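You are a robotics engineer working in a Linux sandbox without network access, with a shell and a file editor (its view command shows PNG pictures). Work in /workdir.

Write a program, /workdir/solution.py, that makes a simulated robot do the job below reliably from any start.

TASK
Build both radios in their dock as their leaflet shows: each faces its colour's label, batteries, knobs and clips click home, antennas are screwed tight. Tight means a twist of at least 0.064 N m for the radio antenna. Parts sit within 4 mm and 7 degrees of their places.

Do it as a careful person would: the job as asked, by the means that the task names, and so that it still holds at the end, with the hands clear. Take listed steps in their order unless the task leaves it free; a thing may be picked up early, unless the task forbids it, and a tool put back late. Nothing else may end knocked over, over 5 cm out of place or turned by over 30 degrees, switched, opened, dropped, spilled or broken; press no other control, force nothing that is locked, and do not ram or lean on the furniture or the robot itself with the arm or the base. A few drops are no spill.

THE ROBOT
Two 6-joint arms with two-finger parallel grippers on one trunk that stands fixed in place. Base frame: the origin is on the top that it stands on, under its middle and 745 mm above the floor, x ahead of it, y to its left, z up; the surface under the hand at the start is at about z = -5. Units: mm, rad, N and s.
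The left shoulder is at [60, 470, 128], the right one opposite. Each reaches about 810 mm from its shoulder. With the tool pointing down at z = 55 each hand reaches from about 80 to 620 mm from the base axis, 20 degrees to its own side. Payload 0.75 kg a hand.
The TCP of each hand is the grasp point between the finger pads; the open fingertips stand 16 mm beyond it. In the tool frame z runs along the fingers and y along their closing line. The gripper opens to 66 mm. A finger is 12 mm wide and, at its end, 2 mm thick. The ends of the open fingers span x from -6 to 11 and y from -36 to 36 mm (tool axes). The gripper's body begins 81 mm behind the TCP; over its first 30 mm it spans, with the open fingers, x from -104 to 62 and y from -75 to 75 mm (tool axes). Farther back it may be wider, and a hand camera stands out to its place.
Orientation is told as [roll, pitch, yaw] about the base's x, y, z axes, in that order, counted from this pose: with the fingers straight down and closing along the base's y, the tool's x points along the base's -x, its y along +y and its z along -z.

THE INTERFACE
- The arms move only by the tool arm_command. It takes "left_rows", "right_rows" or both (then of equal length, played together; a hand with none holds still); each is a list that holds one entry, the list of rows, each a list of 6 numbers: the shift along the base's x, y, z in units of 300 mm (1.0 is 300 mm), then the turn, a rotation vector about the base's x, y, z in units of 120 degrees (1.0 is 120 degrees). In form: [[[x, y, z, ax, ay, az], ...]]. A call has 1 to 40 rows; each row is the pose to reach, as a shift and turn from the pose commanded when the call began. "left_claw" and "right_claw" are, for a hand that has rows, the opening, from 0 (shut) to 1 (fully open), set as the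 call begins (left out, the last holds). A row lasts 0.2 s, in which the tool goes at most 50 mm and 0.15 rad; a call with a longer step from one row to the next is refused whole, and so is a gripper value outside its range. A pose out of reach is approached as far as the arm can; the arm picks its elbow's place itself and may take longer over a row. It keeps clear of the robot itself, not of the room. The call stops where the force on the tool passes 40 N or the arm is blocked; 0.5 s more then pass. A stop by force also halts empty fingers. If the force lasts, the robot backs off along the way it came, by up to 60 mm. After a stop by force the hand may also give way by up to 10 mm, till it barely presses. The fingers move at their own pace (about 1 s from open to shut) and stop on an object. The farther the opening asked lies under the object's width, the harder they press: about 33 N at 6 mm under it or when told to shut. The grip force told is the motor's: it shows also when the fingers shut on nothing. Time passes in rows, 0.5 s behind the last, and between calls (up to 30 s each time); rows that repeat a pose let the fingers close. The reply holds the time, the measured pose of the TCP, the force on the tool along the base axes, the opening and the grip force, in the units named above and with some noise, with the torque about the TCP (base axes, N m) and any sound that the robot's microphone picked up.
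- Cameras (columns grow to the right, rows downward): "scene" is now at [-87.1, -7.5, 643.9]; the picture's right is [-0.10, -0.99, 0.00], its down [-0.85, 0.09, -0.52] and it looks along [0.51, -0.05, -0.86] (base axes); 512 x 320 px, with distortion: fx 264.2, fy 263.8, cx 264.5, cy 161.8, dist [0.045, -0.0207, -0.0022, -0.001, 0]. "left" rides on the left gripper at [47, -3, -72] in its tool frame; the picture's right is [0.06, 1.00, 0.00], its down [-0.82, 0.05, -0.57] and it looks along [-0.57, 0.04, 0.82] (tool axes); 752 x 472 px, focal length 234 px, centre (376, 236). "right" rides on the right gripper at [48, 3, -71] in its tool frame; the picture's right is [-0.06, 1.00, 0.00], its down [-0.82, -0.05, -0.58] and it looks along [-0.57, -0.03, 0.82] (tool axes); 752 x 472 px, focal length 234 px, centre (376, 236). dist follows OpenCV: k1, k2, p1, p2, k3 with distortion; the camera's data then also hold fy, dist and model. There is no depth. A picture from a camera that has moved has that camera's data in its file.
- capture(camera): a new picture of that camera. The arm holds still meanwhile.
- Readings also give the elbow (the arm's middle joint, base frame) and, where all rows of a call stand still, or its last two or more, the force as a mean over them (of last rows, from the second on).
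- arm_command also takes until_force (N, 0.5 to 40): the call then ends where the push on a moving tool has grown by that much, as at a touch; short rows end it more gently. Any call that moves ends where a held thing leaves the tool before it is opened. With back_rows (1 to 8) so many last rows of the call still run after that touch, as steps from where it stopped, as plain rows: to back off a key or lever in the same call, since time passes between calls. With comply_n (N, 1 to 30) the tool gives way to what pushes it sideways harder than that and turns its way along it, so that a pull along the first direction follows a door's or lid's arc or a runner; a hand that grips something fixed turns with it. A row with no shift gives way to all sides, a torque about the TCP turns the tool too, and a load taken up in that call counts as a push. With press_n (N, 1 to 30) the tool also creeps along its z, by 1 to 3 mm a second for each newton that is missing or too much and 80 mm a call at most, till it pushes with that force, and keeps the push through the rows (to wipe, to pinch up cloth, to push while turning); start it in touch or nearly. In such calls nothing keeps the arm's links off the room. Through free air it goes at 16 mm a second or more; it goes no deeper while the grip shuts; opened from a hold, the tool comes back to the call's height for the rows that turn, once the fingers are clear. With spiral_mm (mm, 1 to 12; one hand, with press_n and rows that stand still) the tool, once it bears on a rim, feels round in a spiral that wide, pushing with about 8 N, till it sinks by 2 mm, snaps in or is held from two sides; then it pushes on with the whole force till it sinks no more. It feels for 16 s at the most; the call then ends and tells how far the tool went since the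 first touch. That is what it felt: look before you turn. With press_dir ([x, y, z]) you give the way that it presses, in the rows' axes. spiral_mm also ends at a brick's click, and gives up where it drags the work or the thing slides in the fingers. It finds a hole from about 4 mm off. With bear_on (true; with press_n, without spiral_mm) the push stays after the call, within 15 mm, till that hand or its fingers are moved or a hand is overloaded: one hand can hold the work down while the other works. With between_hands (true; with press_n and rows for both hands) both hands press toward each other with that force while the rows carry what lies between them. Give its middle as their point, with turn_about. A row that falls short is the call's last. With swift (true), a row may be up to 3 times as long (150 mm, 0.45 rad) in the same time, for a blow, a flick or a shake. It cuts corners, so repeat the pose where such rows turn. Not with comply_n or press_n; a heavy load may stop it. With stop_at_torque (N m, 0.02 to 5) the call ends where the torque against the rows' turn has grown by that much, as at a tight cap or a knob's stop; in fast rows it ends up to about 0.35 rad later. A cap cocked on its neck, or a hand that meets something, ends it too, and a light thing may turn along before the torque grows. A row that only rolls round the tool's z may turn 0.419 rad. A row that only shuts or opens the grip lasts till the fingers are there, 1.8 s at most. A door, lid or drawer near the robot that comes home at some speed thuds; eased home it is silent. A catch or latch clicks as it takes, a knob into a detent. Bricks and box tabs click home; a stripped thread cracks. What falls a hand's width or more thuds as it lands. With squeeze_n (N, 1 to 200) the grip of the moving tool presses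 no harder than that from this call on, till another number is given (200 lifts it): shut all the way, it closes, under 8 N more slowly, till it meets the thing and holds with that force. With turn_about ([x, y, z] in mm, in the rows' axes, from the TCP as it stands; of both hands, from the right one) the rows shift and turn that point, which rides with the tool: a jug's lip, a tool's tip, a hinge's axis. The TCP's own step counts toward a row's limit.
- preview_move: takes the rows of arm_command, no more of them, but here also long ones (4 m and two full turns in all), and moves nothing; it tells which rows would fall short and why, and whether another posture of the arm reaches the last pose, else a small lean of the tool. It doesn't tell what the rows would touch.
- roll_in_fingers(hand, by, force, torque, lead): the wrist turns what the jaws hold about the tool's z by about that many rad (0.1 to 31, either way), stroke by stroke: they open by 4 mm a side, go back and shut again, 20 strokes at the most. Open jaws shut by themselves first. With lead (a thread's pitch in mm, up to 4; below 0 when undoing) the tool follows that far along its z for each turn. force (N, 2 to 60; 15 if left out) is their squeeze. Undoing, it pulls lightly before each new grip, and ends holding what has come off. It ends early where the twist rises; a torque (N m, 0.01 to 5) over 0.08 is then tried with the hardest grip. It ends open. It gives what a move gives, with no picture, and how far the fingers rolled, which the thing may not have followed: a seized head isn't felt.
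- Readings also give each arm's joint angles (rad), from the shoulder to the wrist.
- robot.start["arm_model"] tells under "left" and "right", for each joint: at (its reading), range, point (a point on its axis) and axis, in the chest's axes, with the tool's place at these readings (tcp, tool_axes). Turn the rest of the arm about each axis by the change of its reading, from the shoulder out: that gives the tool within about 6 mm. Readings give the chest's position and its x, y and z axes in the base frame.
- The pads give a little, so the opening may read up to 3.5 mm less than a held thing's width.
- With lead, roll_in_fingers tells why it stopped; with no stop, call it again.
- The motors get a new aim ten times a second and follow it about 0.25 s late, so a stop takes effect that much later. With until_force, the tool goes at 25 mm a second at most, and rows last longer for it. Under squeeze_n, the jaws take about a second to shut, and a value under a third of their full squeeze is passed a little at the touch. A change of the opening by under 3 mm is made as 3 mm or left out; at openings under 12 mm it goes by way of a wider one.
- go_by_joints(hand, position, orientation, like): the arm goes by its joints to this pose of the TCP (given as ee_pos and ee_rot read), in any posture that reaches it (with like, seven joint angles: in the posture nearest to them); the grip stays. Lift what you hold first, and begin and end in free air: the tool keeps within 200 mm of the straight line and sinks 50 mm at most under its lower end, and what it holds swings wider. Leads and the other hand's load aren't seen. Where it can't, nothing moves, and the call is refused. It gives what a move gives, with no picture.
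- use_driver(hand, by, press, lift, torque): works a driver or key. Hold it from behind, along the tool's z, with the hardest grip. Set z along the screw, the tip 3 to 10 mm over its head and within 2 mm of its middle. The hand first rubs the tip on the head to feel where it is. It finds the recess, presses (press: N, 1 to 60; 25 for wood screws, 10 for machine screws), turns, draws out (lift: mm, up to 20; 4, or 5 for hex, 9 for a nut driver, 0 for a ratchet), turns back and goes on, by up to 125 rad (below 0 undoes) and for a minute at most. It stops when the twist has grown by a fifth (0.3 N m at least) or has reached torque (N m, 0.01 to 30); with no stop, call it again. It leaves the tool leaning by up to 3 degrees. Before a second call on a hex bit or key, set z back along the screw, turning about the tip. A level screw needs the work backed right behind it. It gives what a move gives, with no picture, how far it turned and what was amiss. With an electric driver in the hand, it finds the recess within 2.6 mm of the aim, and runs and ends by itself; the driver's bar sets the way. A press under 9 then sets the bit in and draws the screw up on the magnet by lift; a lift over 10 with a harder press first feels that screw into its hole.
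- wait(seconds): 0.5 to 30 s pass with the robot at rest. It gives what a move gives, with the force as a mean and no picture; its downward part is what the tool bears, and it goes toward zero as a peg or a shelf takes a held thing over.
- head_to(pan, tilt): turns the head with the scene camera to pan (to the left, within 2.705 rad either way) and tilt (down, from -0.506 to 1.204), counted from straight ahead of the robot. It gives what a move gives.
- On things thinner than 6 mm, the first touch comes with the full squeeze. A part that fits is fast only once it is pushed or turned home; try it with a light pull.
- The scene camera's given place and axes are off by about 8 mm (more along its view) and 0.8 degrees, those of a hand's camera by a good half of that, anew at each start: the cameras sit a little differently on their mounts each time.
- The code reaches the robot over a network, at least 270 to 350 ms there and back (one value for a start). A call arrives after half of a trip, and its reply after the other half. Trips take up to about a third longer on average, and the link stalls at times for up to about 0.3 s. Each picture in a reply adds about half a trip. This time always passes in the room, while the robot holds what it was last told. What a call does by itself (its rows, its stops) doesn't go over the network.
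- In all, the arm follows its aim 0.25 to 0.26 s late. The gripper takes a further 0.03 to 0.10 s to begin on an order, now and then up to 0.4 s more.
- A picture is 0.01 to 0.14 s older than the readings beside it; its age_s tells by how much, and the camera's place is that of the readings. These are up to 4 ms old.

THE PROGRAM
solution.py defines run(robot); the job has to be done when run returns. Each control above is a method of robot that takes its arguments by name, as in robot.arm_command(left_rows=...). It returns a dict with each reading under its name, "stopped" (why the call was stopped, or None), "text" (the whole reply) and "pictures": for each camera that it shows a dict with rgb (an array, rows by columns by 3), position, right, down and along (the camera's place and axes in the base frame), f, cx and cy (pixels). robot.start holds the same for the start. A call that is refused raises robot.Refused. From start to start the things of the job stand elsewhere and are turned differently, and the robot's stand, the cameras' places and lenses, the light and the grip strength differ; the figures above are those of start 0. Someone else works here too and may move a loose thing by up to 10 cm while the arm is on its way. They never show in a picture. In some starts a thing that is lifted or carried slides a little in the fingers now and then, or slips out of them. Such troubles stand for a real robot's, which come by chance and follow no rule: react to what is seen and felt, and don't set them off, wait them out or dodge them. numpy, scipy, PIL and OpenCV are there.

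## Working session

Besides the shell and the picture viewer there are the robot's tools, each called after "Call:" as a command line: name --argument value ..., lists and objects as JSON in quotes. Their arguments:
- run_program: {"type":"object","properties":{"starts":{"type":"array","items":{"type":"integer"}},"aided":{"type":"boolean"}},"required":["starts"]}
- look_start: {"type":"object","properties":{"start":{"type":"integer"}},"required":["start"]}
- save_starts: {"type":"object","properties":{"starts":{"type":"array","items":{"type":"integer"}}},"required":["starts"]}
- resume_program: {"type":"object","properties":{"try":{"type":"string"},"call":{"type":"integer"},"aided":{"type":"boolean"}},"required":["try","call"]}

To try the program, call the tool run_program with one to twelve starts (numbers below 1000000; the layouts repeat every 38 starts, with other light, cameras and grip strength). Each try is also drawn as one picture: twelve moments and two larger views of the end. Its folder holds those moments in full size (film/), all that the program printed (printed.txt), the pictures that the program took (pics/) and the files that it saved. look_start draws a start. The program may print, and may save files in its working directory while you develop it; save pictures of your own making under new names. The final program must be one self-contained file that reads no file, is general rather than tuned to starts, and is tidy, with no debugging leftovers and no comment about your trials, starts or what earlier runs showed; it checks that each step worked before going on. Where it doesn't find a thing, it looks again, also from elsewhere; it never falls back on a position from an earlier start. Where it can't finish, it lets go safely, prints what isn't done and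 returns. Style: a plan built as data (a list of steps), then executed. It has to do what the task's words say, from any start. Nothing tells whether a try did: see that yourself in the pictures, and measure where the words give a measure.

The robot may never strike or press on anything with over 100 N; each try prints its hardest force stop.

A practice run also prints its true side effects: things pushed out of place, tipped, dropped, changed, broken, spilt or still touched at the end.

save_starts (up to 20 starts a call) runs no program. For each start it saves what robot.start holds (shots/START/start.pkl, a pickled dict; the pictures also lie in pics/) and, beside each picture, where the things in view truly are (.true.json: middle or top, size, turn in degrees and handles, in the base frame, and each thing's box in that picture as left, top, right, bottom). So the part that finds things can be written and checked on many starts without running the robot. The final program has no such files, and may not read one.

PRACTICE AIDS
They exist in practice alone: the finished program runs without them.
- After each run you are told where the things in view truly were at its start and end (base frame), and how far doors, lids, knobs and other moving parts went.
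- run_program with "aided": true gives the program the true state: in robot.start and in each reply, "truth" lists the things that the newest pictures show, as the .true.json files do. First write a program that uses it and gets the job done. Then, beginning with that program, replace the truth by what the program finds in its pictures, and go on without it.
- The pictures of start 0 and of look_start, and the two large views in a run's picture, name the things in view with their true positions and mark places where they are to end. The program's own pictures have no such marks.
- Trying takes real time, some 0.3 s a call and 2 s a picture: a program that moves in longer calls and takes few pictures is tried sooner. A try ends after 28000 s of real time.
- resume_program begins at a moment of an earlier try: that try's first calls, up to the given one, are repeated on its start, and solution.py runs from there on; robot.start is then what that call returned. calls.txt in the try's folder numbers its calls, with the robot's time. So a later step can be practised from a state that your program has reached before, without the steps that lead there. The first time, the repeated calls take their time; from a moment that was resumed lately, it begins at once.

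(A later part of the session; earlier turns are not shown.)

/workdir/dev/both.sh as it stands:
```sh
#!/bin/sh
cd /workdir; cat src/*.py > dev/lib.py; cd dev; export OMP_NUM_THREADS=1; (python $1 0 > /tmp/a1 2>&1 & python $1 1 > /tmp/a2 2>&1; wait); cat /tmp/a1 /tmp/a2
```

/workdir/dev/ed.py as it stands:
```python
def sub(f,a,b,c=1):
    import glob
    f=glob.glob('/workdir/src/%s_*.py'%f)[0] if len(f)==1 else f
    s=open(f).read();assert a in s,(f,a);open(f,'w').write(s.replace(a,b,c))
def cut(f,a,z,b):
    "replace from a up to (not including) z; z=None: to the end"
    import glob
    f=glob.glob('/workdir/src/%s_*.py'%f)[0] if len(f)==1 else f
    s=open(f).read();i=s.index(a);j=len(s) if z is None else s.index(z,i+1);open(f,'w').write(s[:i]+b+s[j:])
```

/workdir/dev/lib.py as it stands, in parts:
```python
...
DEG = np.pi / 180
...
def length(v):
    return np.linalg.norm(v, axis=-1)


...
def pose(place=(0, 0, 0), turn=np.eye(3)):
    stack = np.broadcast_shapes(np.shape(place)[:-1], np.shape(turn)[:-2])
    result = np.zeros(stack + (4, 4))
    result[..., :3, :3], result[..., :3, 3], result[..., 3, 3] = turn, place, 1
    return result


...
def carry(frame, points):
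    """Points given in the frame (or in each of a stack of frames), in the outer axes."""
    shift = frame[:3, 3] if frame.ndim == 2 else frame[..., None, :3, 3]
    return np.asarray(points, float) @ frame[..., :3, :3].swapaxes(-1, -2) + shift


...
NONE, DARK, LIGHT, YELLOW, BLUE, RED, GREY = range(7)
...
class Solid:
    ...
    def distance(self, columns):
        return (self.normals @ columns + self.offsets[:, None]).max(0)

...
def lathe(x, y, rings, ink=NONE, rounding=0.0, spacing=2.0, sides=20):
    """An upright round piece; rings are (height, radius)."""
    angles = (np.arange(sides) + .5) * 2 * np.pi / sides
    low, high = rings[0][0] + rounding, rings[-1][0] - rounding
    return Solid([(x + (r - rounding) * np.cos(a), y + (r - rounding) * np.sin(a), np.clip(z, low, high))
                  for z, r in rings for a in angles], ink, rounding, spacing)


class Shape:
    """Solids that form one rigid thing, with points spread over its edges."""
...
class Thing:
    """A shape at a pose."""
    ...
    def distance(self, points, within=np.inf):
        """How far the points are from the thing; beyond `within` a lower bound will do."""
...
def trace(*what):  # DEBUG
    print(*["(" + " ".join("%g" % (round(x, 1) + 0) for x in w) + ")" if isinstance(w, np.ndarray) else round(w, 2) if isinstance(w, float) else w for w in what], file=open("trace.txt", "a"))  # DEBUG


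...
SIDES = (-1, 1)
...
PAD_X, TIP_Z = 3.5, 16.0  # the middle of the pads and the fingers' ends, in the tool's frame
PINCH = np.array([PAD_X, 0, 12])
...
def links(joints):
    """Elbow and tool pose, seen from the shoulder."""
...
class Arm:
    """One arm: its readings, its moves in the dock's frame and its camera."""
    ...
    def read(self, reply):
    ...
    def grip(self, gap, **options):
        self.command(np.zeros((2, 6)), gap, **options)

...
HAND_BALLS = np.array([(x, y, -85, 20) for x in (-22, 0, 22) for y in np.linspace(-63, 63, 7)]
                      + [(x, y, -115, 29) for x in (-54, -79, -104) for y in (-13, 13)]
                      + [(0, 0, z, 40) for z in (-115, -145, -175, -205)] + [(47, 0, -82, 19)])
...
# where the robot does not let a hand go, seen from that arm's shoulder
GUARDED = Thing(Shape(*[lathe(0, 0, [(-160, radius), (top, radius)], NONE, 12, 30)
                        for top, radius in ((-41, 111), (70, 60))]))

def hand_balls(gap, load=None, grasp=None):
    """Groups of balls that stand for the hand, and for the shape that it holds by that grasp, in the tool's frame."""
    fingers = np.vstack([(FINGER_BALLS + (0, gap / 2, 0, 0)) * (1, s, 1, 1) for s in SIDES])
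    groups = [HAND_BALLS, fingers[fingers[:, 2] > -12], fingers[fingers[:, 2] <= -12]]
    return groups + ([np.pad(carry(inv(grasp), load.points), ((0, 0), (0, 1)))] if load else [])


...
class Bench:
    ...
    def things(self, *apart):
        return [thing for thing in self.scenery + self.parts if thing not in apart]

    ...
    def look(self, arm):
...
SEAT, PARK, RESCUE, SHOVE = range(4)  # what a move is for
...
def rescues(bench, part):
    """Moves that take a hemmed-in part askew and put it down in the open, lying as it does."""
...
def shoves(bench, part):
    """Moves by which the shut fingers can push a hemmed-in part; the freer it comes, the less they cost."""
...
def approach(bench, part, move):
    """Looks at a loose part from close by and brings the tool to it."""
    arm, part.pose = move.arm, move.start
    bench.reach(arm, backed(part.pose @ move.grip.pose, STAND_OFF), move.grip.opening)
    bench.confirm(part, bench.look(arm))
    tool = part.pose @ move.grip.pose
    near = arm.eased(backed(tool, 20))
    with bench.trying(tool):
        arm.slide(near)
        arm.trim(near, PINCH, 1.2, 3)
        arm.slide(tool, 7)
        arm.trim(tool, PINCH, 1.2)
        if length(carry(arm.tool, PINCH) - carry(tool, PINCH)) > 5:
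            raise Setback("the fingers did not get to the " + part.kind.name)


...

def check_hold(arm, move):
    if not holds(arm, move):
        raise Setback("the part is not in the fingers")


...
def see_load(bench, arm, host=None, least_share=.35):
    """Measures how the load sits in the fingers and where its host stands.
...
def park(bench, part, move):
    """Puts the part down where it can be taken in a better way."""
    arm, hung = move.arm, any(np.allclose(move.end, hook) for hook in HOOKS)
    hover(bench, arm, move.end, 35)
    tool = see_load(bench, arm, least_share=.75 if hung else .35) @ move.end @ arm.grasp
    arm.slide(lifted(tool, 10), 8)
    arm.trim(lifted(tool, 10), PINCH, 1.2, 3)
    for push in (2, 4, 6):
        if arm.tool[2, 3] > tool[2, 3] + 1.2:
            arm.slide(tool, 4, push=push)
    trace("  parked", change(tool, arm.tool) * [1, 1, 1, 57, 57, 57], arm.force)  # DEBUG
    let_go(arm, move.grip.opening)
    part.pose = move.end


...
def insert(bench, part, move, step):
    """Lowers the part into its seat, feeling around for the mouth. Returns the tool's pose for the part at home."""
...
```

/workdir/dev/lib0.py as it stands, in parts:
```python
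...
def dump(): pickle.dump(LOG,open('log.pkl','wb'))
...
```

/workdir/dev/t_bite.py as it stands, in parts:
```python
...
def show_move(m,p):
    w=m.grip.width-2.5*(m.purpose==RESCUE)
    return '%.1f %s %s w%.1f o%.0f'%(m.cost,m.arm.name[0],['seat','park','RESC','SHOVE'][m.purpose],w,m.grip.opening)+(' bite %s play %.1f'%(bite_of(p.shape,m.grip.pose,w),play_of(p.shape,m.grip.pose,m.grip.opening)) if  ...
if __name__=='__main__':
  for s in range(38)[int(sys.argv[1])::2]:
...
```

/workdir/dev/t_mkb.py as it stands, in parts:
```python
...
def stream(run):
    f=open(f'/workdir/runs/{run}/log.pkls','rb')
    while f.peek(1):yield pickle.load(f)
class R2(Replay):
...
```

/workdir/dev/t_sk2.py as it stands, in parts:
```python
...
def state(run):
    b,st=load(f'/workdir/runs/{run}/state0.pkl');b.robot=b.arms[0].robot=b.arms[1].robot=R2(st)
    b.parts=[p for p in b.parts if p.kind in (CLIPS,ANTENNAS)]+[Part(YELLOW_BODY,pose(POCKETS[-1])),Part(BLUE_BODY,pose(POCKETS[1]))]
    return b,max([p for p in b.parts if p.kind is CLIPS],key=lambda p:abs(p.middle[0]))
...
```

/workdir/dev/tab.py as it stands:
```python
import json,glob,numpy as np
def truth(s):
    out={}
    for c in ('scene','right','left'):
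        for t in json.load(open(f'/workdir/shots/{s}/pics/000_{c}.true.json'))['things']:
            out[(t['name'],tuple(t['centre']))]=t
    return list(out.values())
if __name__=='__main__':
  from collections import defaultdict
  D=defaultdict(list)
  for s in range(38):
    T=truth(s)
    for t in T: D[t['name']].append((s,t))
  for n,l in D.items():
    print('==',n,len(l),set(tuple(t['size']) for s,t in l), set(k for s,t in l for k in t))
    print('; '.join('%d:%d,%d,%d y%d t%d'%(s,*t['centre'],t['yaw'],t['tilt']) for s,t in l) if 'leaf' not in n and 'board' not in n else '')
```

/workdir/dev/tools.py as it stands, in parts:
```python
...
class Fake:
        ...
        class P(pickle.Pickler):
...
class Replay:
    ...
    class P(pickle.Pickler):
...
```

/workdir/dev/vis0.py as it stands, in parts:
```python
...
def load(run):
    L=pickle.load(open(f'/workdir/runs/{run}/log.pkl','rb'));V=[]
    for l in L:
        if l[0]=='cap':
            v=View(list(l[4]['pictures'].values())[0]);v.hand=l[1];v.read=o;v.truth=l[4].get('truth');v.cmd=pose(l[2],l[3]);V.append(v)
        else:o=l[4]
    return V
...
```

```bash
cd /workdir/dev && cat > t_59.py <<'E'
from t_mkb import *
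for s in (6914,6990):
    run='059_start%d'%s;b,st=load(f'/workdir/runs/{run}/state0.pkl');b.robot=b.arms[0].robot=b.arms[1].robot=R2(st);a=b.arms[1]
    tr=open(f'/workdir/runs/{run}/trace.txt').read();n0=int(tr.split('saved state0.pkl at call ')[1].split()[0]);n1=int(tr.split('== clip')[1].split('#')[1].split()[0])
    print('---',s)
    for i,(n,kw,o) in enumerate(stream(run)):
        if n!='capture':[x.read(o) for x in b.arms]
        elif i>n0:b.robot.next=o;b.look(a)
        if n1<i<n1+(10 if s==6914 else 38) and n!='capture':
            B=np.vstack(hand_balls(a.gap));T=links(a.joints)[1];P=carry(T,B[:,:3]);g=GUARDED.distance(P)-B[:,3];k=g.argmin()
            W=carry(a.tool,B[:,:3]);near=sorted(((t.distance(W)-B[:,3]).min().round(1),j) for j,t in enumerate(b.things()))[:2]
            print(i,'tip',carry(a.tool,(PAD_X,0,TIP_Z)).round(1),'F',a.force.round(),'guard %.1f'%g[k],B[k].round(),'r %.0f z %.0f'%(length(P[k,:2]),P[k,2]),[(float(d),j) for d,j in near],[l for l in o['text'].split('\n') if l and not l.startswith(('left','right','chest','head','time_s','stops so far'))])
E
python t_59.py; ls /workdir/runs/*/guard.pkl; cat t_gc.py | head -30
```

```text
--- 6914
51 tip [376.2 -17.7  29.5] F [1. 0. 3.] guard 7.5 [ 24. -43. -36.   0.] r 117 z -39 [(11.4, 6), (11.9, 20)] []
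52 tip [376.4 -19.3  29.7] F [ 2.  2. -1.] guard 6.9 [ 24. -43. -36.   0.] r 117 z -39 [(10.1, 6), (12.2, 20)] []
53 tip [379.1 -21.7  23.1] F [1. 0. 4.] guard 3.5 [ 24. -43. -36.   0.] r 113 z -45 [(6.7, 22), (6.8, 20)] []
54 tip [379.1 -21.7  23.1] F [ 1. -1.  2.] guard 3.5 [ 24. -43. -36.   0.] r 113 z -45 [(6.7, 22), (6.8, 20)] []
55 tip [378.6 -21.9  22.3] F [1. 0. 3.] guard 3.6 [ 28. -45. -44.   0.] r 114 z -37 [(6.0, 22), (6.9, 20)] []
56 tip [379.  -22.1  21.8] F [1. 1. 4.] guard 3.2 [ 28. -45. -44.   0.] r 113 z -38 [(5.4, 22), (6.7, 20)] []
57 tip [379.  -22.1  21.8] F [ 1. -0.  3.] guard 3.2 [ 28. -45. -44.   0.] r 113 z -38 [(5.4, 22), (6.7, 20)] []
58 tip [379.  -22.1  21.8] F [1. 1. 3.] guard 3.2 [ 28. -45. -44.   0.] r 113 z -38 [(5.4, 22), (6.7, 20)] []
59 tip [379.  -22.1  21.8] F [ 1. -0.  4.] guard 3.2 [ 28. -45. -44.   0.] r 113 z -38 [(5.4, 22), (6.7, 20)] []
--- 6990
54 tip [379.3  -5.   23.6] F [1. 0. 3.] guard 6.0 [ 28. -45. -44.   0.] r 116 z -35 [(9.0, 20), (12.7, 22)] []
55 tip [378.8  -4.3  23.3] F [ 1.  2. -1.] guard 6.4 [ 28. -45. -44.   0.] r 117 z -36 [(9.0, 20), (12.8, 22)] []
56 tip [379.3  -6.6  16.3] F [2. 0. 4.] guard 4.4 [ 28. -45. -44.   0.] r 115 z -43 [(4.5, 20), (6.5, 22)] []
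57 tip [379.3  -6.6  16.3] F [ 0. -1.  4.] guard 4.4 [ 28. -45. -44.   0.] r 115 z -43 [(4.5, 20), (6.5, 22)] []
58 tip [379.3  -6.6  16.3] F [1. 0. 3.] guard 4.4 [ 28. -45. -44.   0.] r 115 z -43 [(4.5, 20), (6.5, 22)] []
59 tip [379.3  -6.6  16.3] F [1. 0. 3.] guard 4.4 [ 28. -45. -44.   0.] r 115 z -43 [(4.5, 20), (6.5, 22)] []
60 tip [379.3  -6.6  16.3] F [1. 1. 4.] guard 4.4 [ 28. -45. -44.   0.] r 115 z -43 [(4.5, 20), (6.5, 22)] []
61 tip [379.3  -6.6  16.3] F [ 1. -1.  3.] guard 4.4 [ 28. -45. -44.   0.] r 115 z -43 [(4.5, 20), (6.5, 22)] []
62 tip [379.3  -6.6  16.3] F [ 0. -1.  2.] guard 4.4 [ 28. -45. -44.   0.] r 115 z -43 [(4.5, 20), (6.5, 22)] []
63 tip [379.5  -6.7  16. ] F [0. 0. 1.] guard 4.4 [ 28. -45. -44.   0.] r 115 z -43 [(4.2, 20), (6.4, 22)] []
64 tip [379.2  -6.9  16.1] F [0. 1. 0.] guard 2.2 [ 28. -48. -44.   0.] r 112 z -42 [(4.4, 20), (9.7, 22)] []
65 tip [378.    4.7  62.1] F [ 1.  1. -5.] guard 19.7 [ 16. -38. -15.   0.] r 130 z -28 [(20.4, 20), (27.3, 6)] []
66 tip [375.9  -1.1  54.2] F [4. 4. 1.] guard 13.5 [-20.  38. -22.   0.] r 123 z -29 [(24.3, 6), (24.4, 12)] []
68 tip [380.5  -7.4  25.4] F [1. 0. 3.] guard 2.9 [-26.  43. -36.   0.] r 113 z -42 [(10.1, 6), (14.2, 22)] []
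69 tip [379.5  -6.4  24.6] F [ 3.  2. -1.] guard 3.8 [-26.  43. -36.   0.] r 114 z -43 [(10.4, 6), (13.9, 22)] []
70 tip [379.5  -7.5  19. ] F [-0. -0.  2.] guard 2.3 [-29.  45. -44.   0.] r 113 z -41 [(7.7, 6), (8.2, 22)] []
71 tip [379.6  -7.6  18.9] F [0. 0. 3.] guard 2.2 [-29.  45. -44.   0.] r 112 z -41 [(7.6, 6), (8.1, 22)] []
72 tip [379.6  -7.6  18.9] F [2. 0. 3.] guard 2.2 [-29.  45. -44.   0.] r 112 z -41 [(7.6, 6), (8.1, 22)] []
73 tip [379.6  -7.6  18.9] F [1. 0. 2.] guard 2.2 [-29.  45. -44.   0.] r 112 z -41 [(7.6, 6), (8.1, 22)] []
74 tip [379.6  -7.6  18.9] F [ 1. -0.  3.] guard 2.2 [-29.  45. -44.   0.] r 112 z -41 [(7.6, 6), (8.1, 22)] []
75 tip [379.6  -7.6  18.9] F [1. 1. 3.] guard 2.2 [-29.  45. -44.   0.] r 112 z -41 [(7.6, 6), (8.1, 22)] []
76 tip [379.6  -7.6  18.9] F [1. 1. 3.] guard 2.2 [-29.  45. -44.   0.] r 112 z -41 [(7.6, 6), (8.1, 22)] []
77 tip [379.6  -7.6  18. ] F [-0. -0.  2.] guard 2.3 [-29.  45. -44.   0.] r 113 z -41 [(7.3, 22), (7.7, 6)] []
78 tip [379.3  -7.2  18. ] F [2. 2. 1.] guard 0.0 [-29.  48. -44.   0.] r 110 z -41 [(7.8, 6), (7.8, 22)] []
79 tip [377.8  -2.6  65.2] F [ 0.  2. -4.] guard 13.2 [-14.  36. -10.   0.] r 123 z -30 [(24.7, 12), (26.9, 6)] []
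80 tip [371.   -9.8  58.4] F [-0.  0.  4.] guard 17.7 [  9. -38. -22.   0.] r 129 z -24 [(18.1, 6), (19.1, 20)] []
82 tip [376.1 -20.5  29.4] F [1. 0. 3.] guard 6.6 [ 24. -43. -36.   0.] r 116 z -35 [(8.9, 6), (11.4, 20)] []
83 tip [378.3 -24.5  17.8] F [ 0. -0.  2.] guard 3.2 [ 28. -45. -44.   0.] r 113 z -38 [(3.2, 22), (5.1, 20)] []
84 tip [378.1 -24.7  17.4] F [ 1. -0.  3.] guard 3.3 [ 28. -45. -44.   0.] r 113 z -38 [(3.4, 22), (5.1, 20)] []
85 tip [378.1 -24.7  17.4] F [0. 0. 4.] guard 3.3 [ 28. -45. -44.   0.] r 113 z -38 [(3.4, 22), (5.1, 20)] []
86 tip [378.1 -24.7  17.4] F [1. 0. 4.] guard 3.3 [ 28. -45. -44.   0.] r 113 z -38 [(3.4, 22), (5.1, 20)] []
87 tip [378.1 -24.7  17.4] F [ 0. -1.  3.] guard 3.3 [ 28. -45. -44.   0.] r 113 z -38 [(3.4, 22), (5.1, 20)] []
88 tip [378.1 -24.7  17.4] F [ 1. -0.  3.] guard 3.3 [ 28. -45. -44.   0.] r 113 z -38 [(3.4, 22), (5.1, 20)] []
89 tip [378.1 -24.7  17.4] F [-0. -1.  2.] guard 3.3 [ 28. -45. -44.   0.] r 113 z -38 [(3.4, 22), (5.1, 20)] []
90 tip [378.1 -24.4  16.7] F [ 3.  3. -0.] guard 3.4 [ 28. -45. -44.   0.] r 113 z -39 [(3.5, 22), (4.6, 20)] []
/workdir/runs/031_start26/guard.pkl
/workdir/runs/031_start29/guard.pkl
from t_mkb import *
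_fs=lib.faint_spots
for run in ALL[int(sys.argv[1])::2]:
    b=get(run);b.needed=[s.kind for s in PLAN if s.kind is not GREY_KNOBS];t0=time.time()
    b.detect(TABLE_AREA);miss=[k.name for k in b.missing()]
    G=np.array([carry(inv(b.D),t['centre']) for t in b.truth if 'grey' in t['name']])
    S=_fs(b.views,b.things(),TABLE_AREA);rank=[next((i for i,s in enumerate(S) if length((s-g)[:2])<13),-1) for g in G]
    S+=[np.array((s*270+d,70,8.)) for s in SIDES for d in (-10,10)];n=len(S);S+=list(G)
    lib.faint_spots=lambda *a:S
    C=[(sc,p.pose,[b.views.index(v) for v in p.views],length(G-p.middle).min(),i>=n) for i,(sc,p) in enumerate(b.find_grey(TABLE_AREA)) if p]
    pickle.dump(([(p.kind.name,p.pose) for p in b.parts],C),open('/tmp/grey_%s.pkl'%run,'wb'))
    print(run[1:].replace('_start',':'),*miss,rank,'true',*['%.2f%s'%(c[0],'*'*c[4]) for c in C if c[3]<4],'near',*['%.2f'%c[0] for c in C if 4<=c[3]<16],'ghost',*['%.2f'%s for s in sorted([c[0] for c in C if c[3]>=16])[-2:]],flush=True)Traceback (most recent call last):
  File "/workdir/dev/t_59.py", line 8, in <module>
    elif i>n0:b.robot.next=o;b.look(a)
                             ~~~~~~^^^
  File "/workdir/dev/lib.py", line 1349, in look
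    view = arm.capture()
  File "/workdir/dev/lib.py", line 800, in capture
    picture = self.robot.capture(camera=self.name)["pictures"][self.name]
              ~~~~~~~~~~~~~~~~~~~~~~~~~~~~~~~~~~~~~~~~~~~~~~~~^^^^^^^^^^^
KeyError: 'right'
```

View /workdir/runs/059_start6904/v0057.jpg

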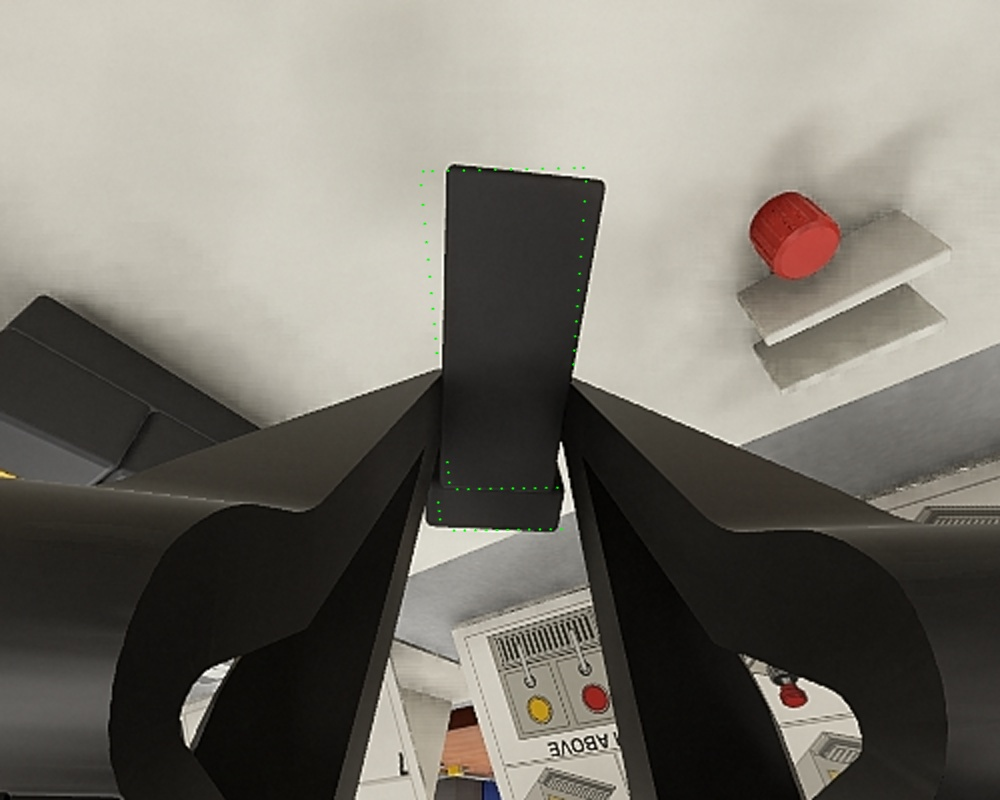

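```bash
cd /workdir/dev && cat > t_gd.py <<'E'
from tools import *
D=[x for r in ('031_start26','031_start29') for x in pickle.load(open(f'/workdir/runs/{r}/guard.pkl','rb'))]
if __name__=='__main__':
    import re
    print(len(D),D[0][3].keys())
    C=Counter(re.sub(r'[-\d.]+','#',d[3]['text'])[:260] for d in D)
    for t,n in C.most_common(8):print(n,repr(t))
    print([d[3] for d in D if 'itself' in d[3]['text'] or 'own' in d[3]['text']][:1])
E
python t_gd.py; cat t_g7.py | head -40
```

```text
2600 dict_keys(['stopped', 'text', 'every row is in reach', 'truth'])
1982 'every row is in reach'
117 'left hand would fall short: row # (row #: joint # at its end (# is at the shoulder); short by # mm and # rad; another posture of the arm reaches the last pose)'
96 'right hand would fall short: row # (row #: joint # at its end (# is at the shoulder); short by # mm and # rad; another posture of the arm reaches the last pose)'
81 "right hand would fall short: row # (row #: the arm would meet the robot's body; short by # mm and # rad; no clear posture reaches the last pose from here; it does with the tool turned by [#, #, #] rad about the base axes)"
79 "left hand would fall short: row # (row #: the arm would meet the robot's body; short by # mm and # rad; no clear posture reaches the last pose from here; it does with the tool turned by [#, #, #] rad about the base axes)"
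71 "left hand would fall short: row # (row #: the arm would meet the robot's body; short by # mm and # rad; no clear posture reaches the last pose from here)"
58 "right hand would fall short: row # (row #: the arm would meet the robot's body; short by # mm and # rad; no clear posture reaches the last pose from here)"
43 'left hand would fall short: row #, # (row #: joint # at its end (# is at the shoulder); short by # mm and # rad; another posture of the arm reaches the last pose)'
[]
from t_g3 import *
import re
R=[];IM=[]
for run in ['029_start0','029_start2','030_start13','033_start21']:
    b,_=bench(run);tr=open(f'/workdir/runs/{run}/trace.txt').read()
    N={int(m.group(1)) for m in re.finditer(r'#(\d+) grey knob[^\n]*\n  confirm',tr)}
    b.parts=[p for p in b.parts if p.kind in(RED_KNOBS,CLIPS,ANTENNAS)]+[Part(s.kind,pose(s.seat)) for s in PLAN[:2]]
    for i,(n,kw,o) in enumerate(stream(run)):
        if not N or i>max(N):break
        if n!='capture':[a.read(o) for a in b.arms]
        elif i in N:
            b.robot=b.arms[0].robot=b.arms[1].robot=R2(o);b.robot.next=o;v=b.look(b.arms[kw['camera']=='right'])
            G=[carry(inv(b.D),t['centre']) for t in o['truth'] if 'grey' in t['name']]
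            if not G:continue
            g=min(G,key=lambda g:length(g-v.eye))
            if length(g-v.eye)>190:continue
            turns=[rot(Z*h*DEG)@rot(X*90*DEG) for h in range(0,180,20)]+[np.eye(3)]
            sc,p=b.identify(GREY_KNOBS,pose(g,np.array(turns)),[v])
            if not p:IM+=[draw(v,[],2,around(v,g,60),i)];print(run,i,g,v.shows(g));continue
            c,a=clearness(p,[v],b.things());r=[length(p.middle-g),c/a,b.share(p,[v]),off_grey(p,[v])]
            p.pose=pose(30*unit(v.pose[:3,0]*(1,1,0)))@p.pose;sh=b.refit(p,[v],pose(p.middle),doubt((2,2,.3),(.7,.7,4)));c,a=clearness(p,[v],b.things());R+=[r+[c/(a+.01),sh]]
print(len(R));print(np.percentile(R,[0,5,50,95,100],axis=0).T)
show(IM,4)
```

```bash
cd /workdir/dev && cat > t_gd2.py <<'E'
from t_gd import *
from t_mkb import *
from scipy.optimize import differential_evolution
K=[d for d in D if 'body' in d[3]['text'] or 'every row' in d[3]['text']]
q=np.array([d[1] for d in K]);bad=np.array(['body' in d[3]['text'] for d in K]);T=links(q)[1]
B=np.vstack(hand_balls(36));P=carry(T,B[:,:3]);G=GUARDED.distance(P)-B[:,3];g=G.min(1);w=G.argmin(1)
for a in range(-12,24,3):
    m=(g>=a)&(g<a+3);f=w>=len(HAND_BALLS);print(a,'finger %d/%d'%((bad&m&f).sum(),(m&f).sum()),'hand %d/%d'%((bad&m&~f).sum(),(m&~f).sum()))
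for i in np.flatnonzero((bad&(g>0))|(~bad&(g<-2))):
    p=P[i,w[i]];print('BLOCK' if bad[i] else 'free ','%.1f'%g[i],B[w[i]].round(),'r %.0f z %.0f az %.0f'%(length(p[:2]),p[2],np.arctan2(p[1],p[0])/DEG),'q0 %.0f'%(q[i,0]/DEG))
E
python t_gd2.py
```

```text
-12 finger 39/39 hand 8/21
-9 finger 24/29 hand 8/33
-6 finger 33/42 hand 3/36
-3 finger 18/40 hand 2/51
0 finger 5/41 hand 2/46
3 finger 6/36 hand 2/44
6 finger 0/17 hand 0/38
9 finger 2/24 hand 1/53
12 finger 0/40 hand 0/77
15 finger 0/30 hand 0/44
18 finger 0/30 hand 0/69
21 finger 0/33 hand 1/65
free  -3.3 [ 22.  63. -85.  20.] r 127 z -79 az -30 q0 -26
free  -5.8 [ 22. -42. -85.  20.] r 117 z -27 az 10 q0 7
free  -8.1 [ 22.  63. -85.  20.] r 105 z -29 az 12 q0 -3
free  -6.3 [ 9. 20. 16.  0.] r 104 z -76 az -74 q0 -82
free  -4.9 [ 22.  63. -85.  20.] r 125 z -26 az -7 q0 -56
BLOCK 136.9 [ 9. 20. 16.  0.] r 248 z -112 az 102 q0 100
free  -6.6 [  0. -63. -85.  20.] r 124 z -28 az 99 q0 117
free  -4.0 [-22. -63. -85.  20.] r 127 z -27 az -44 q0 -35
free  -3.4 [-22.  63. -85.  20.] r 107 z -24 az 16 q0 24
free  -17.3 [-104.  -13. -115.   29.] r 121 z -29 az -59 q0 -46
free  -16.3 [-104.  -13. -115.   29.] r 123 z -40 az -65 q0 -56
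free  -3.8 [ 22. -41. -29.   0.] r 107 z -45 az -61 q0 -48
free  -11.9 [-104.  -13. -115.   29.] r 128 z -32 az -28 q0 -14
free  -3.6 [ 22. -42. -85.  20.] r 126 z -25 az 17 q0 12
BLOCK 0.4 [-104.   13. -115.   29.] r 89 z 10 az 35 q0 30
free  -9.1 [   0.    0. -175.   40.] r 87 z 101 az 52 q0 57
free  -14.8 [ 22. -42. -85.  20.] r 115 z -45 az -55 q0 -25
free  -2.4 [-22.  63. -85.  20.] r 126 z -23 az -53 q0 -42
free  -2.5 [-30.  46. -52.   0.] r 106 z -43 az -74 q0 -60
free  -7.7 [ 22. -63. -85.  20.] r 123 z -44 az 27 q0 54
free  -6.2 [-104.   13. -115.   29.] r 133 z -30 az -53 q0 -70
free  -4.9 [ 16.  35. -15.   0.] r 105 z -52 az 2 q0 -4
free  -4.4 [-104.   13. -115.   29.] r 103 z -16 az 27 q0 39
free  -6.6 [-26.  43. -36.   0.] r 103 z -49 az 4 q0 8
free  -9.6 [  0.  63. -85.  20.] r 117 z -31 az 4 q0 4
BLOCK 0.1 [ 28. -45. -44.   0.] r 110 z -61 az 21 q0 35
free  -2.0 [   0.    0. -145.   40.] r 148 z -8 az 74 q0 94
BLOCK 49.7 [ 22. -63. -85.  20.] r 182 z -67 az -118 q0 -137
free  -7.6 [-22.  63. -85.  20.] r 113 z -29 az -60 q0 -43
free  -2.0 [ 19. -38. -22.   0.] r 108 z -46 az -22 q0 -15
free  -3.6 [ 22.  63. -85.  20.] r 126 z -32 az -14 q0 -28
free  -2.6 [-22.  63. -85.  20.] r 127 z -35 az -56 q0 -33
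BLOCK 3.5 [  9. -20.  16.   0.] r 114 z -61 az 43 q0 30
free  -13.7 [   0.    0. -175.   40.] r 137 z -18 az 79 q0 83
BLOCK 5.5 [-26.  23. -36.   0.] r 116 z -58 az -62 q0 -87
free  -6.3 [-104.  -13. -115.   29.] r 125 z -18 az -82 q0 -81
free  -2.9 [ 22. -63. -85.  20.] r 128 z -45 az -117 q0 -123
free  -4.8 [ 22. -63. -85.  20.] r 123 z -26 az -74 q0 -40
free  -3.2 [  0.  63. -85.  20.] r 127 z -51 az -6 q0 18
free  -2.3 [-22.  42. -85.  20.] r 115 z -23 az -66 q0 -32
free  -3.9 [ 47.   0. -82.  19.] r 126 z -43 az 63 q0 22
BLOCK 26.8 [-104.   13. -115.   29.] r 166 z 2 az 76 q0 64
free  -7.1 [-23. -41. -29.   0.] r 102 z -48 az 83 q0 57
free  -10.9 [ 22.  42. -85.  20.] r 114 z -32 az -3 q0 -33
free  -9.4 [-104.  -13. -115.   29.] r 117 z -21 az -47 q0 -22
free  -4.7 [-104.   13. -115.   29.] r 135 z -34 az 61 q0 53
free  -5.9 [ 47.   0. -82.  19.] r 106 z -28 az 4 q0 15
free  -2.3 [-104.   13. -115.   29.] r 111 z -14 az 29 q0 35
free  -5.6 [-104.  -13. -115.   29.] r 135 z -20 az -80 q0 -66
BLOCK 0.6 [ 9. 20. 16.  0.] r 111 z -59 az -28 q0 -37
free  -12.4 [ 22. -63. -85.  20.] r 118 z -60 az -21 q0 -15
free  -3.1 [-29.  45. -44.   0.] r 108 z -46 az -8 q0 1
free  -4.6 [ 22.  63. -85.  20.] r 109 z -26 az -19 q0 -33
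free  -13.3 [-22. -63. -85.  20.] r 118 z -38 az -8 q0 -7
free  -13.1 [ 22.  63. -85.  20.] r 118 z -56 az 101 q0 112
free  -2.4 [14. 30. -5.  0.] r 109 z -44 az -81 q0 -105
free  -3.9 [ 47.   0. -82.  19.] r 117 z -26 az -79 q0 -99
free  -4.5 [-30. -46. -52.   0.] r 106 z -45 az -9 q0 -33
free  -2.2 [ 30.  46. -52.   0.] r 108 z -46 az 68 q0 51
BLOCK 3.9 [ 9. 20. 16.  0.] r 115 z -84 az -44 q0 -23
free  -13.0 [ 22. -63. -85.  20.] r 117 z -57 az -42 q0 -40
free  -9.4 [-22. -63. -85.  20.] r 121 z -57 az 61 q0 70
free  -6.7 [ 47.   0. -82.  19.] r 108 z -29 az 7 q0 26
BLOCK 2.5 [ -54.  -13. -115.   29.] r 140 z -9 az 31 q0 46
free  -5.4 [-23.  41. -29.   0.] r 104 z -47 az 87 q0 57
free  -8.7 [-104.   13. -115.   29.] r 123 z -21 az -17 q0 6
BLOCK 11.3 [-104.   13. -115.   29.] r 150 z -78 az 91 q0 82
BLOCK 3.4 [-104.   13. -115.   29.] r 92 z 32 az 40 q0 42
BLOCK 36.8 [-22. -63. -85.  20.] r 168 z -30 az -83 q0 -93
BLOCK 10.5 [-6. 24.  8.  0.] r 122 z -94 az 99 q0 111
BLOCK 47.2 [-104.   13. -115.   29.] r 186 z -49 az 75 q0 61
free  -6.5 [-22. -63. -85.  20.] r 113 z -27 az -15 q0 -20
free  -8.9 [ 47.   0. -82.  19.] r 120 z -49 az -4 q0 9
BLOCK 1.5 [ 9. 20. 16.  0.] r 112 z -59 az 42 q0 32
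free  -8.3 [-22.  63. -85.  20.] r 122 z -36 az -30 q0 -8
free  -6.3 [ 22.  63. -85.  20.] r 123 z -27 az -15 q0 -6
free  -4.5 [   0.    0. -205.   40.] r 86 z 105 az 9 q0 9
free  -6.0 [ 47.   0. -82.  19.] r 124 z -41 az 8 q0 18
free  -6.5 [-22.  63. -85.  20.] r 124 z -56 az 24 q0 15
free  -7.4 [-104.  -13. -115.   29.] r 125 z -19 az -5 q0 -13
free  -4.3 [-26. -43. -36.   0.] r 106 z -68 az -11 q0 -2
free  -2.4 [ 22.  42. -85.  20.] r 128 z -25 az -4 q0 13
free  -6.4 [ 22.  63. -85.  20.] r 123 z -50 az -2 q0 2
free  -4.8 [ 22.  42. -85.  20.] r 126 z -35 az -41 q0 -79
free  -11.2 [   0.    0. -175.   40.] r 86 z 99 az 49 q0 54
BLOCK 22.0 [ -54.   13. -115.   29.] r 162 z 3 az -30 q0 -41
free  -14.0 [ 22. -63. -85.  20.] r 117 z -47 az 7 q0 -13
free  -4.9 [ 30. -46. -52.   0.] r 105 z -52 az 0 q0 30
free  -4.0 [ 27. -47. -61.   0.] r 106 z -45 az 92 q0 99
free  -22.5 [-104.  -13. -115.   29.] r 110 z -35 az -4 q0 27
free  -7.6 [   0.    0. -205.   40.] r 143 z -56 az 14 q0 16
free  -9.9 [ 22. -63. -85.  20.] r 120 z -34 az -32 q0 -52
free  -3.5 [ 22. -63. -85.  20.] r 127 z -50 az -84 q0 -110
free  -7.5 [ 22. -63. -85.  20.] r 124 z -36 az -45 q0 -31
BLOCK 0.1 [ 30.  46. -52.   0.] r 105 z -41 az -107 q0 -112
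free  -4.0 [ 22. -63. -85.  20.] r 120 z -25 az -2 q0 32
free  -2.6 [ 47.   0. -82.  19.] r 119 z -25 az 76 q0 79
free  -7.2 [ 22.  63. -85.  20.] r 108 z -28 az -104 q0 -134
free  -5.5 [   0.    0. -205.   40.] r 145 z -8 az -14 q0 -13
BLOCK 4.7 [ -2. -18.  16.   0.] r 104 z -36 az -102 q0 -127
free  -2.3 [ 22. -63. -85.  20.] r 116 z -23 az -92 q0 -54
free  -3.5 [ 47.   0. -82.  19.] r 118 z -26 az -67 q0 -77
free  -18.3 [ 22. -63. -85.  20.] r 112 z -59 az -43 q0 -65
free  -7.6 [ 14. -30.  -5.   0.] r 103 z -49 az 81 q0 105
BLOCK 0.5 [-1. 26.  4.  0.] r 111 z -41 az 46 q0 33
free  -10.6 [ 22.  63. -85.  20.] r 120 z -43 az 25 q0 -2
free  -5.0 [-22.  63. -85.  20.] r 125 z -26 az -33 q0 -47
free  -7.8 [   0.    0. -175.   40.] r 89 z 102 az 111 q0 114
free  -3.9 [ 22. -63. -85.  20.] r 127 z -39 az -46 q0 -40
BLOCK 4.8 [ 24. -23. -36.   0.] r 114 z -36 az -39 q0 -36
free  -7.2 [ 47.   0. -82.  19.] r 122 z -32 az -20 q0 -38
free  -7.4 [ 22. -63. -85.  20.] r 123 z -35 az -57 q0 -39
free  -4.9 [  0. -63. -85.  20.] r 125 z -66 az 3 q0 -21
free  -10.7 [ 22.  63. -85.  20.] r 117 z -32 az 67 q0 86
free  -5.9 [-104.   13. -115.   29.] r 97 z -18 az 71 q0 54
BLOCK 40.5 [-104.   13. -115.   29.] r 180 z -100 az 94 q0 90
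free  -13.5 [   0.    0. -205.   40.] r 86 z 92 az -93 q0 -92
free  -2.2 [-104.  -13. -115.   29.] r 137 z -68 az 2 q0 8
free  -5.7 [  0. -63. -85.  20.] r 124 z -27 az 76 q0 66
free  -4.8 [  0. -63. -85.  20.] r 126 z -30 az 64 q0 79
free  -3.3 [  0. -63. -85.  20.] r 122 z -24 az -4 q0 -11
free  -11.5 [-22. -63. -85.  20.] r 112 z -32 az 71 q0 51
free  -6.0 [ 22.  63. -85.  20.] r 124 z -27 az 41 q0 41
free  -3.4 [ 22.  42. -85.  20.] r 128 z -29 az 46 q0 55
free  -6.5 [-104.  -13. -115.   29.] r 134 z -22 az 98 q0 93
free  -13.3 [-104.   13. -115.   29.] r 124 z -25 az 14 q0 15
free  -8.4 [ 22. -63. -85.  20.] r 110 z -29 az -16 q0 20
free  -4.4 [ 22. -63. -85.  20.] r 126 z -41 az -33 q0 -53
BLOCK 3.9 [  9. -20.  16.   0.] r 114 z -56 az 106 q0 121
BLOCK 11.0 [-2. 20. 16.  0.] r 121 z -106 az 93 q0 122
free  -4.0 [-22.  63. -85.  20.] r 127 z -39 az 8 q0 16
free  -8.4 [-26.  43. -36.   0.] r 101 z -55 az -1 q0 17
free  -3.8 [ 30. -46. -52.   0.] r 106 z -49 az -58 q0 -57
free  -9.9 [-104.  -13. -115.   29.] r 130 z -31 az -45 q0 -31
BLOCK 5.3 [-104.   13. -115.   29.] r 135 z -7 az 112 q0 92
free  -6.8 [ 47.   0. -82.  19.] r 123 z -29 az 12 q0 23
free  -9.0 [ 47.   0. -82.  19.] r 120 z -61 az -69 q0 -90
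```

```bash
cd /workdir/dev && cat > t_gd3.py <<'E'
from t_gd import *
from t_mkb import *
from scipy.optimize import minimize
K=[d for d in D if 'body' in d[3]['text'] or 'every row' in d[3]['text']]
q=np.array([d[1] for d in K]);bad=np.array(['body' in d[3]['text'] for d in K]);T=links(q)[1]
B=np.vstack(hand_balls(36));P=carry(T,B[:,:3]);g=(GUARDED.distance(P)-B[:,3]).min(1)
m=(g<18)&(g>-30);P,bad,T=P[m],bad[m],T[m];isf=np.arange(len(B))>=len(HAND_BALLS)
if not os.path.exists('/tmp/stops.pkl'):
    S=[]
    for s in (5736,6876,6914,6990,7066):
        L=stream('059_start%d'%s);st=next(L)[2];a=Arm(R2(st),1);last=None;n=0
        for name,kw,o in L:
            if name=='arm_command' and 'right_rows' in kw:
                a.read(o);t=links(a.joints)[1];r=np.array(kw['right_rows'][0])[-1]
                same=last is not None and length(t[:3,3]-last[:3,3])<.3 and r[2]*300<-2 and abs(a.gap-36)<1
                if same and not n:S.append(t)
                n=same;last=t
    pickle.dump(np.array(S),open('/tmp/stops.pkl','wb'))
S=carry(pickle.load(open('/tmp/stops.pkl','rb')),B[:,:3]);print(len(P),bad.sum(),len(S))
def dist(p,P):
    a,b,c,top,r,hs=p
    x,y,z=P[...,0],np.abs(P[...,1]),P[...,2]
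    u=np.stack([x-(a-c),y-(b-c)],-1);plan=length(np.maximum(u,0))+np.minimum(u.max(-1),0)-c
    v=np.stack([plan+r,z-top+r],-1);d=length(np.maximum(v,0))+np.minimum(v.max(-1),0)-r
    d=np.minimum(d,np.maximum(length(P[...,:2])-60,z-70))
    return (d-B[:,3]+hs*~isf).min(1)
def loss(p):
    d=dist(p,P);return np.minimum(np.logaddexp(0,np.where(bad,d,-d)/1.5),5).sum()+(dist(p,S)**2).sum()*.3
if __name__=='__main__':
  for p0 in ([102,108,70,-40,12,5],[100,110,50,-38,25,5]):
    r=minimize(loss,p0,method='Nelder-Mead',options=dict(maxfev=500,initial_simplex=np.vstack([p0,p0+np.diag([4,4,15,4,8,3])])));p=r.x;d=dist(p,P)
    print(p,'%.0f'%r.fun,'wrong',((d<0)!=bad).sum(),'old',((g[m]<0)!=bad).sum(),'stops',dist(p,S).round(1))
    print('  ',*['%d:%d/%d'%(a,(bad&(d>=a)&(d<a+2)).sum(),((d>=a)&(d<a+2)).sum()) for a in range(-8,12,2)])
E
time python t_gd3.py
```

```text
938 297 14
[105.39 105.63  83.96 -38.61  14.47  10.33] 208 wrong 78 old 187 stops [ 0.   0.3  0.1  2.8 -0.3  0.6  0.1 -0.5  2.  -0.4 -0.1  1.9  0.3 -0.3]
   -8:32/36 -6:23/27 -4:17/26 -2:24/44 0:15/38 2:12/48 4:4/48 6:0/37 8:2/43 10:2/40
[105.39 105.63  83.96 -38.6   14.48  10.33] 208 wrong 78 old 187 stops [ 0.   0.3  0.1  2.8 -0.3  0.6  0.1 -0.5  2.  -0.4 -0.1  1.9  0.3 -0.3]
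   -8:32/36 -6:23/27 -4:17/26 -2:24/44 0:15/38 2:12/48 4:4/48 6:0/37 8:2/43 10:2/40
real	0m52.055s
user	0m51.952s
sys	0m0.484s
```

```bash
cd /workdir && python - <<'E'
import sys;sys.path.insert(0,'dev')
from ed import *
sub('e','''GUARDED = Thing(Shape(*[lathe(0, 0, [(-160, radius), (top, radius)], NONE, 12, 30)
                        for top, radius in ((-41, 111), (70, 60))]))''','''GUARDED = Thing(Shape(*[lathe(22 * x, 22 * y, [(-160, 85), (-38, 85)], NONE, 14, 30) for x in SIDES for y in SIDES],
                      *[lathe(0, 0, [(-160, r), (top, r)], NONE, 12, 30) for top, r in ((-39, 108), (70, 60))]))''')
sub('i','''carry(tool, PINCH)) > 5:''','''carry(tool, PINCH)) > (3 if move.purpose == RESCUE else 5):''')
sub('i','''    tool = see_load(bench, arm, least_share=.75 if hung else .35) @ move.end @ arm.grasp
''','''    check_hold(arm, move)
    least_share = .75 if hung else 0 if move.purpose == RESCUE else .35  # a part taken askew turns toward the pads
    tool = see_load(bench, arm, None, least_share) @ move.end @ arm.grasp
''')
E
cat > dev/t_sk3.py <<'E'
from t_sk2 import *
for s in (5736,6876,6914,6990,7066,6904)[int(sys.argv[1])::2]:
    b,p=state('059_start%d'%s);print(s,p.middle)
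    for m in sorted(rescues(b,p),key=lambda m:m.cost)[:2]:print('     ',show_move(m,p),carry(m.grip.pose,(PAD_X,0,TIP_Z)).round(),'z',(p.pose@m.grip.pose)[:3,2],'y',m.grip.pose[:3,1])
    for k in range(2):print('     ',[show_move(m,p).replace('SHOVE w0.0 o0 ','') for m in sorted(shoves(b,p),key=lambda m:m.cost)[:3]])
E
sh dev/both.sh t_sk3.py; sh dev/both.sh t_bite.py
```

```text
5736 [378.42 -24.34   4.09]
      inf r RESC w24.0 o36 bite [5.5 3. ] play 2.3 [ 1.  6. 20.] z [ 0.16 -0.14 -0.98] y [0.93 0.11 0.35]
      ['44.9 r by [-16. -89.]', '51.0 r by [-16. -29.]', '51.4 r by [-6. 32.]']
      ['50.2 r by [-6. 32.]', '50.6 r by [-16. -89.]', '52.7 r by [-16. -29.]']
6914 [378.62 -23.71   3.71]
      ['52.2 r by [-6. 32.]', '59.1 r by [ 6. 32.]', '60.0 r by [16. 29.]']
      ['49.6 r by [ -6. -32.]', '51.9 r by [-6. 32.]', '55.8 r by [-16. -29.]']
7066 [378.51 -23.99   3.6 ]
      inf r RESC w24.0 o36 bite [3.5 5. ] play 2.2 [ 1.  6. 19.] z [ 0.2  -0.01 -0.98] y [-0.93 -0.09 -0.36]
      ['29.7 r by [-16. -89.]', '42.2 r by [-6. 32.]', '49.4 r by [-16. -29.]']
      ['41.9 r by [-6. 32.]', '49.6 r by [ -6. -32.]', '50.3 r by [-16. -29.]']
6876 [377.99 -24.26   3.9 ]
      inf r RESC w24.0 o36 bite [3.5 5. ] play 2.2 [ 1.  6. 19.] z [ 0.2  -0.02 -0.98] y [-0.93 -0.09 -0.36]
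      ['31.0 r by [-16. -89.]', '49.3 r by [ -6. -32.]', '50.6 r by [-16. -29.]']
      ['29.1 r by [-16. -89.]', '50.3 r by [ -6. -32.]', '50.4 r by [-6. 32.]']
6990 [378.38 -24.35   3.72]
      inf r RESC w24.0 o36 bite [3.5 5. ] play 2.2 [ 1.  6. 19.] z [ 0.21 -0.01 -0.98] y [-0.93 -0.09 -0.36]
      ['39.3 r by [-16. -89.]', '49.7 r by [ -6. -32.]', '50.2 r by [-6. 32.]']
      ['41.0 r by [-16. -89.]', '49.3 r by [-16. -29.]', '50.2 r by [-6. 32.]']
6904 [-348.15   24.59    4.12]
      15.5 l RESC w24.0 o36 bite [4.5 4. ] play 5.3 [ 0.  6. 38.] z [-0.23  0.11 -0.97] y [0.99 0.   0.1 ]
      15.8 l RESC w24.0 o36 bite [4.5 4. ] play 4.2 [ 0.  6. 38.] z [-0.23  0.1  -0.97] y [0.98 0.   0.21]
      ['56.9 l by [ 25. -21.]', '57.3 l by [-31.  11.]', '57.5 l by [-33.   0.]']
      ['52.7 l by [-16.  29.]', '57.3 l by [-31.  11.]', '57.8 l by [-25.  21.]']
16 battery [-38.  83.   8.] 16.5 l SHOVE w0.0 o0 by [-90.   0.] 3s
16 clip [-281.   99.    3.] 23.4 l RESC w30.0 o42 bite [ 5.5 13.5] play 3.7 | 11.6 l SHOVE w0.0 o0 by [31. 11.] 4s
18 battery [-370.   26.    8.] 22.2 l RESC w48.0 o54 bite [ 7.5 12. ] play 2.4 | 25.9 l SHOVE w0.0 o0 by [-58.   0.] 5s
18 red knob [-406.  -64.   -4.] 24.4 l RESC w14.2 o26 bite [6.5 6.5] play 4.3 | 48.5 l SHOVE w0.0 o0 by [-10. -57.] 5s
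20 battery [75. 88.  8.] 24.1 r RESC w48.0 o60 bite [12.5 11.5] play 3.6 | 14.6 r SHOVE w0.0 o0 by [58.  0.] 4s
26 battery [-32. -96.   8.] 22.2 r SHOVE w0.0 o0 by [-58.   0.] 3s
26 clip [-347.   24.    4.] 15.8 l RESC w24.0 o36 bite [5. 4.] play 4.4 | 54.2 l SHOVE w0.0 o0 by [-16.  29.] 7s
34 battery [  15. -104.    9.] 25.8 r RESC w48.0 o60 bite [11.  10.5] play 2.2 | 26.3 l SHOVE w0.0 o0 by [-69. -58.] 4s
34 red knob [403. 118.  -2.] 15.3 r park w14.2 o26 bite [5.5 5.5] play 6.1 | 13.8 r RESC w17.0 o29 bite [6.5 8. ] play 5.5 | 33.0 r SHOVE w0.0 o0 by [44. 37.] 5s
36 clip [379. -24.   4.] 45.4 r SHOVE w0.0 o0 by [-6. 32.] 7s
13 battery [41. 94.  8.] 27.1 l RESC w48.0 o60 bite [12.   9.5] play 2.7 | 25.2 l SHOVE w0.0 o0 by [25. 21.] 3s
17 battery [346. -69.   8.] 18.1 r RESC w48.0 o60 bite [10.5 11. ] play 5.2 | 17.0 r SHOVE w0.0 o0 by [-55. -20.] 4s
29 battery [ 74. -92.   9.] 27.7 r RESC w48.0 o60 bite [11.5 10.5] play 2.3 | 28.9 r SHOVE w0.0 o0 by [-85. -31.] 3s
```

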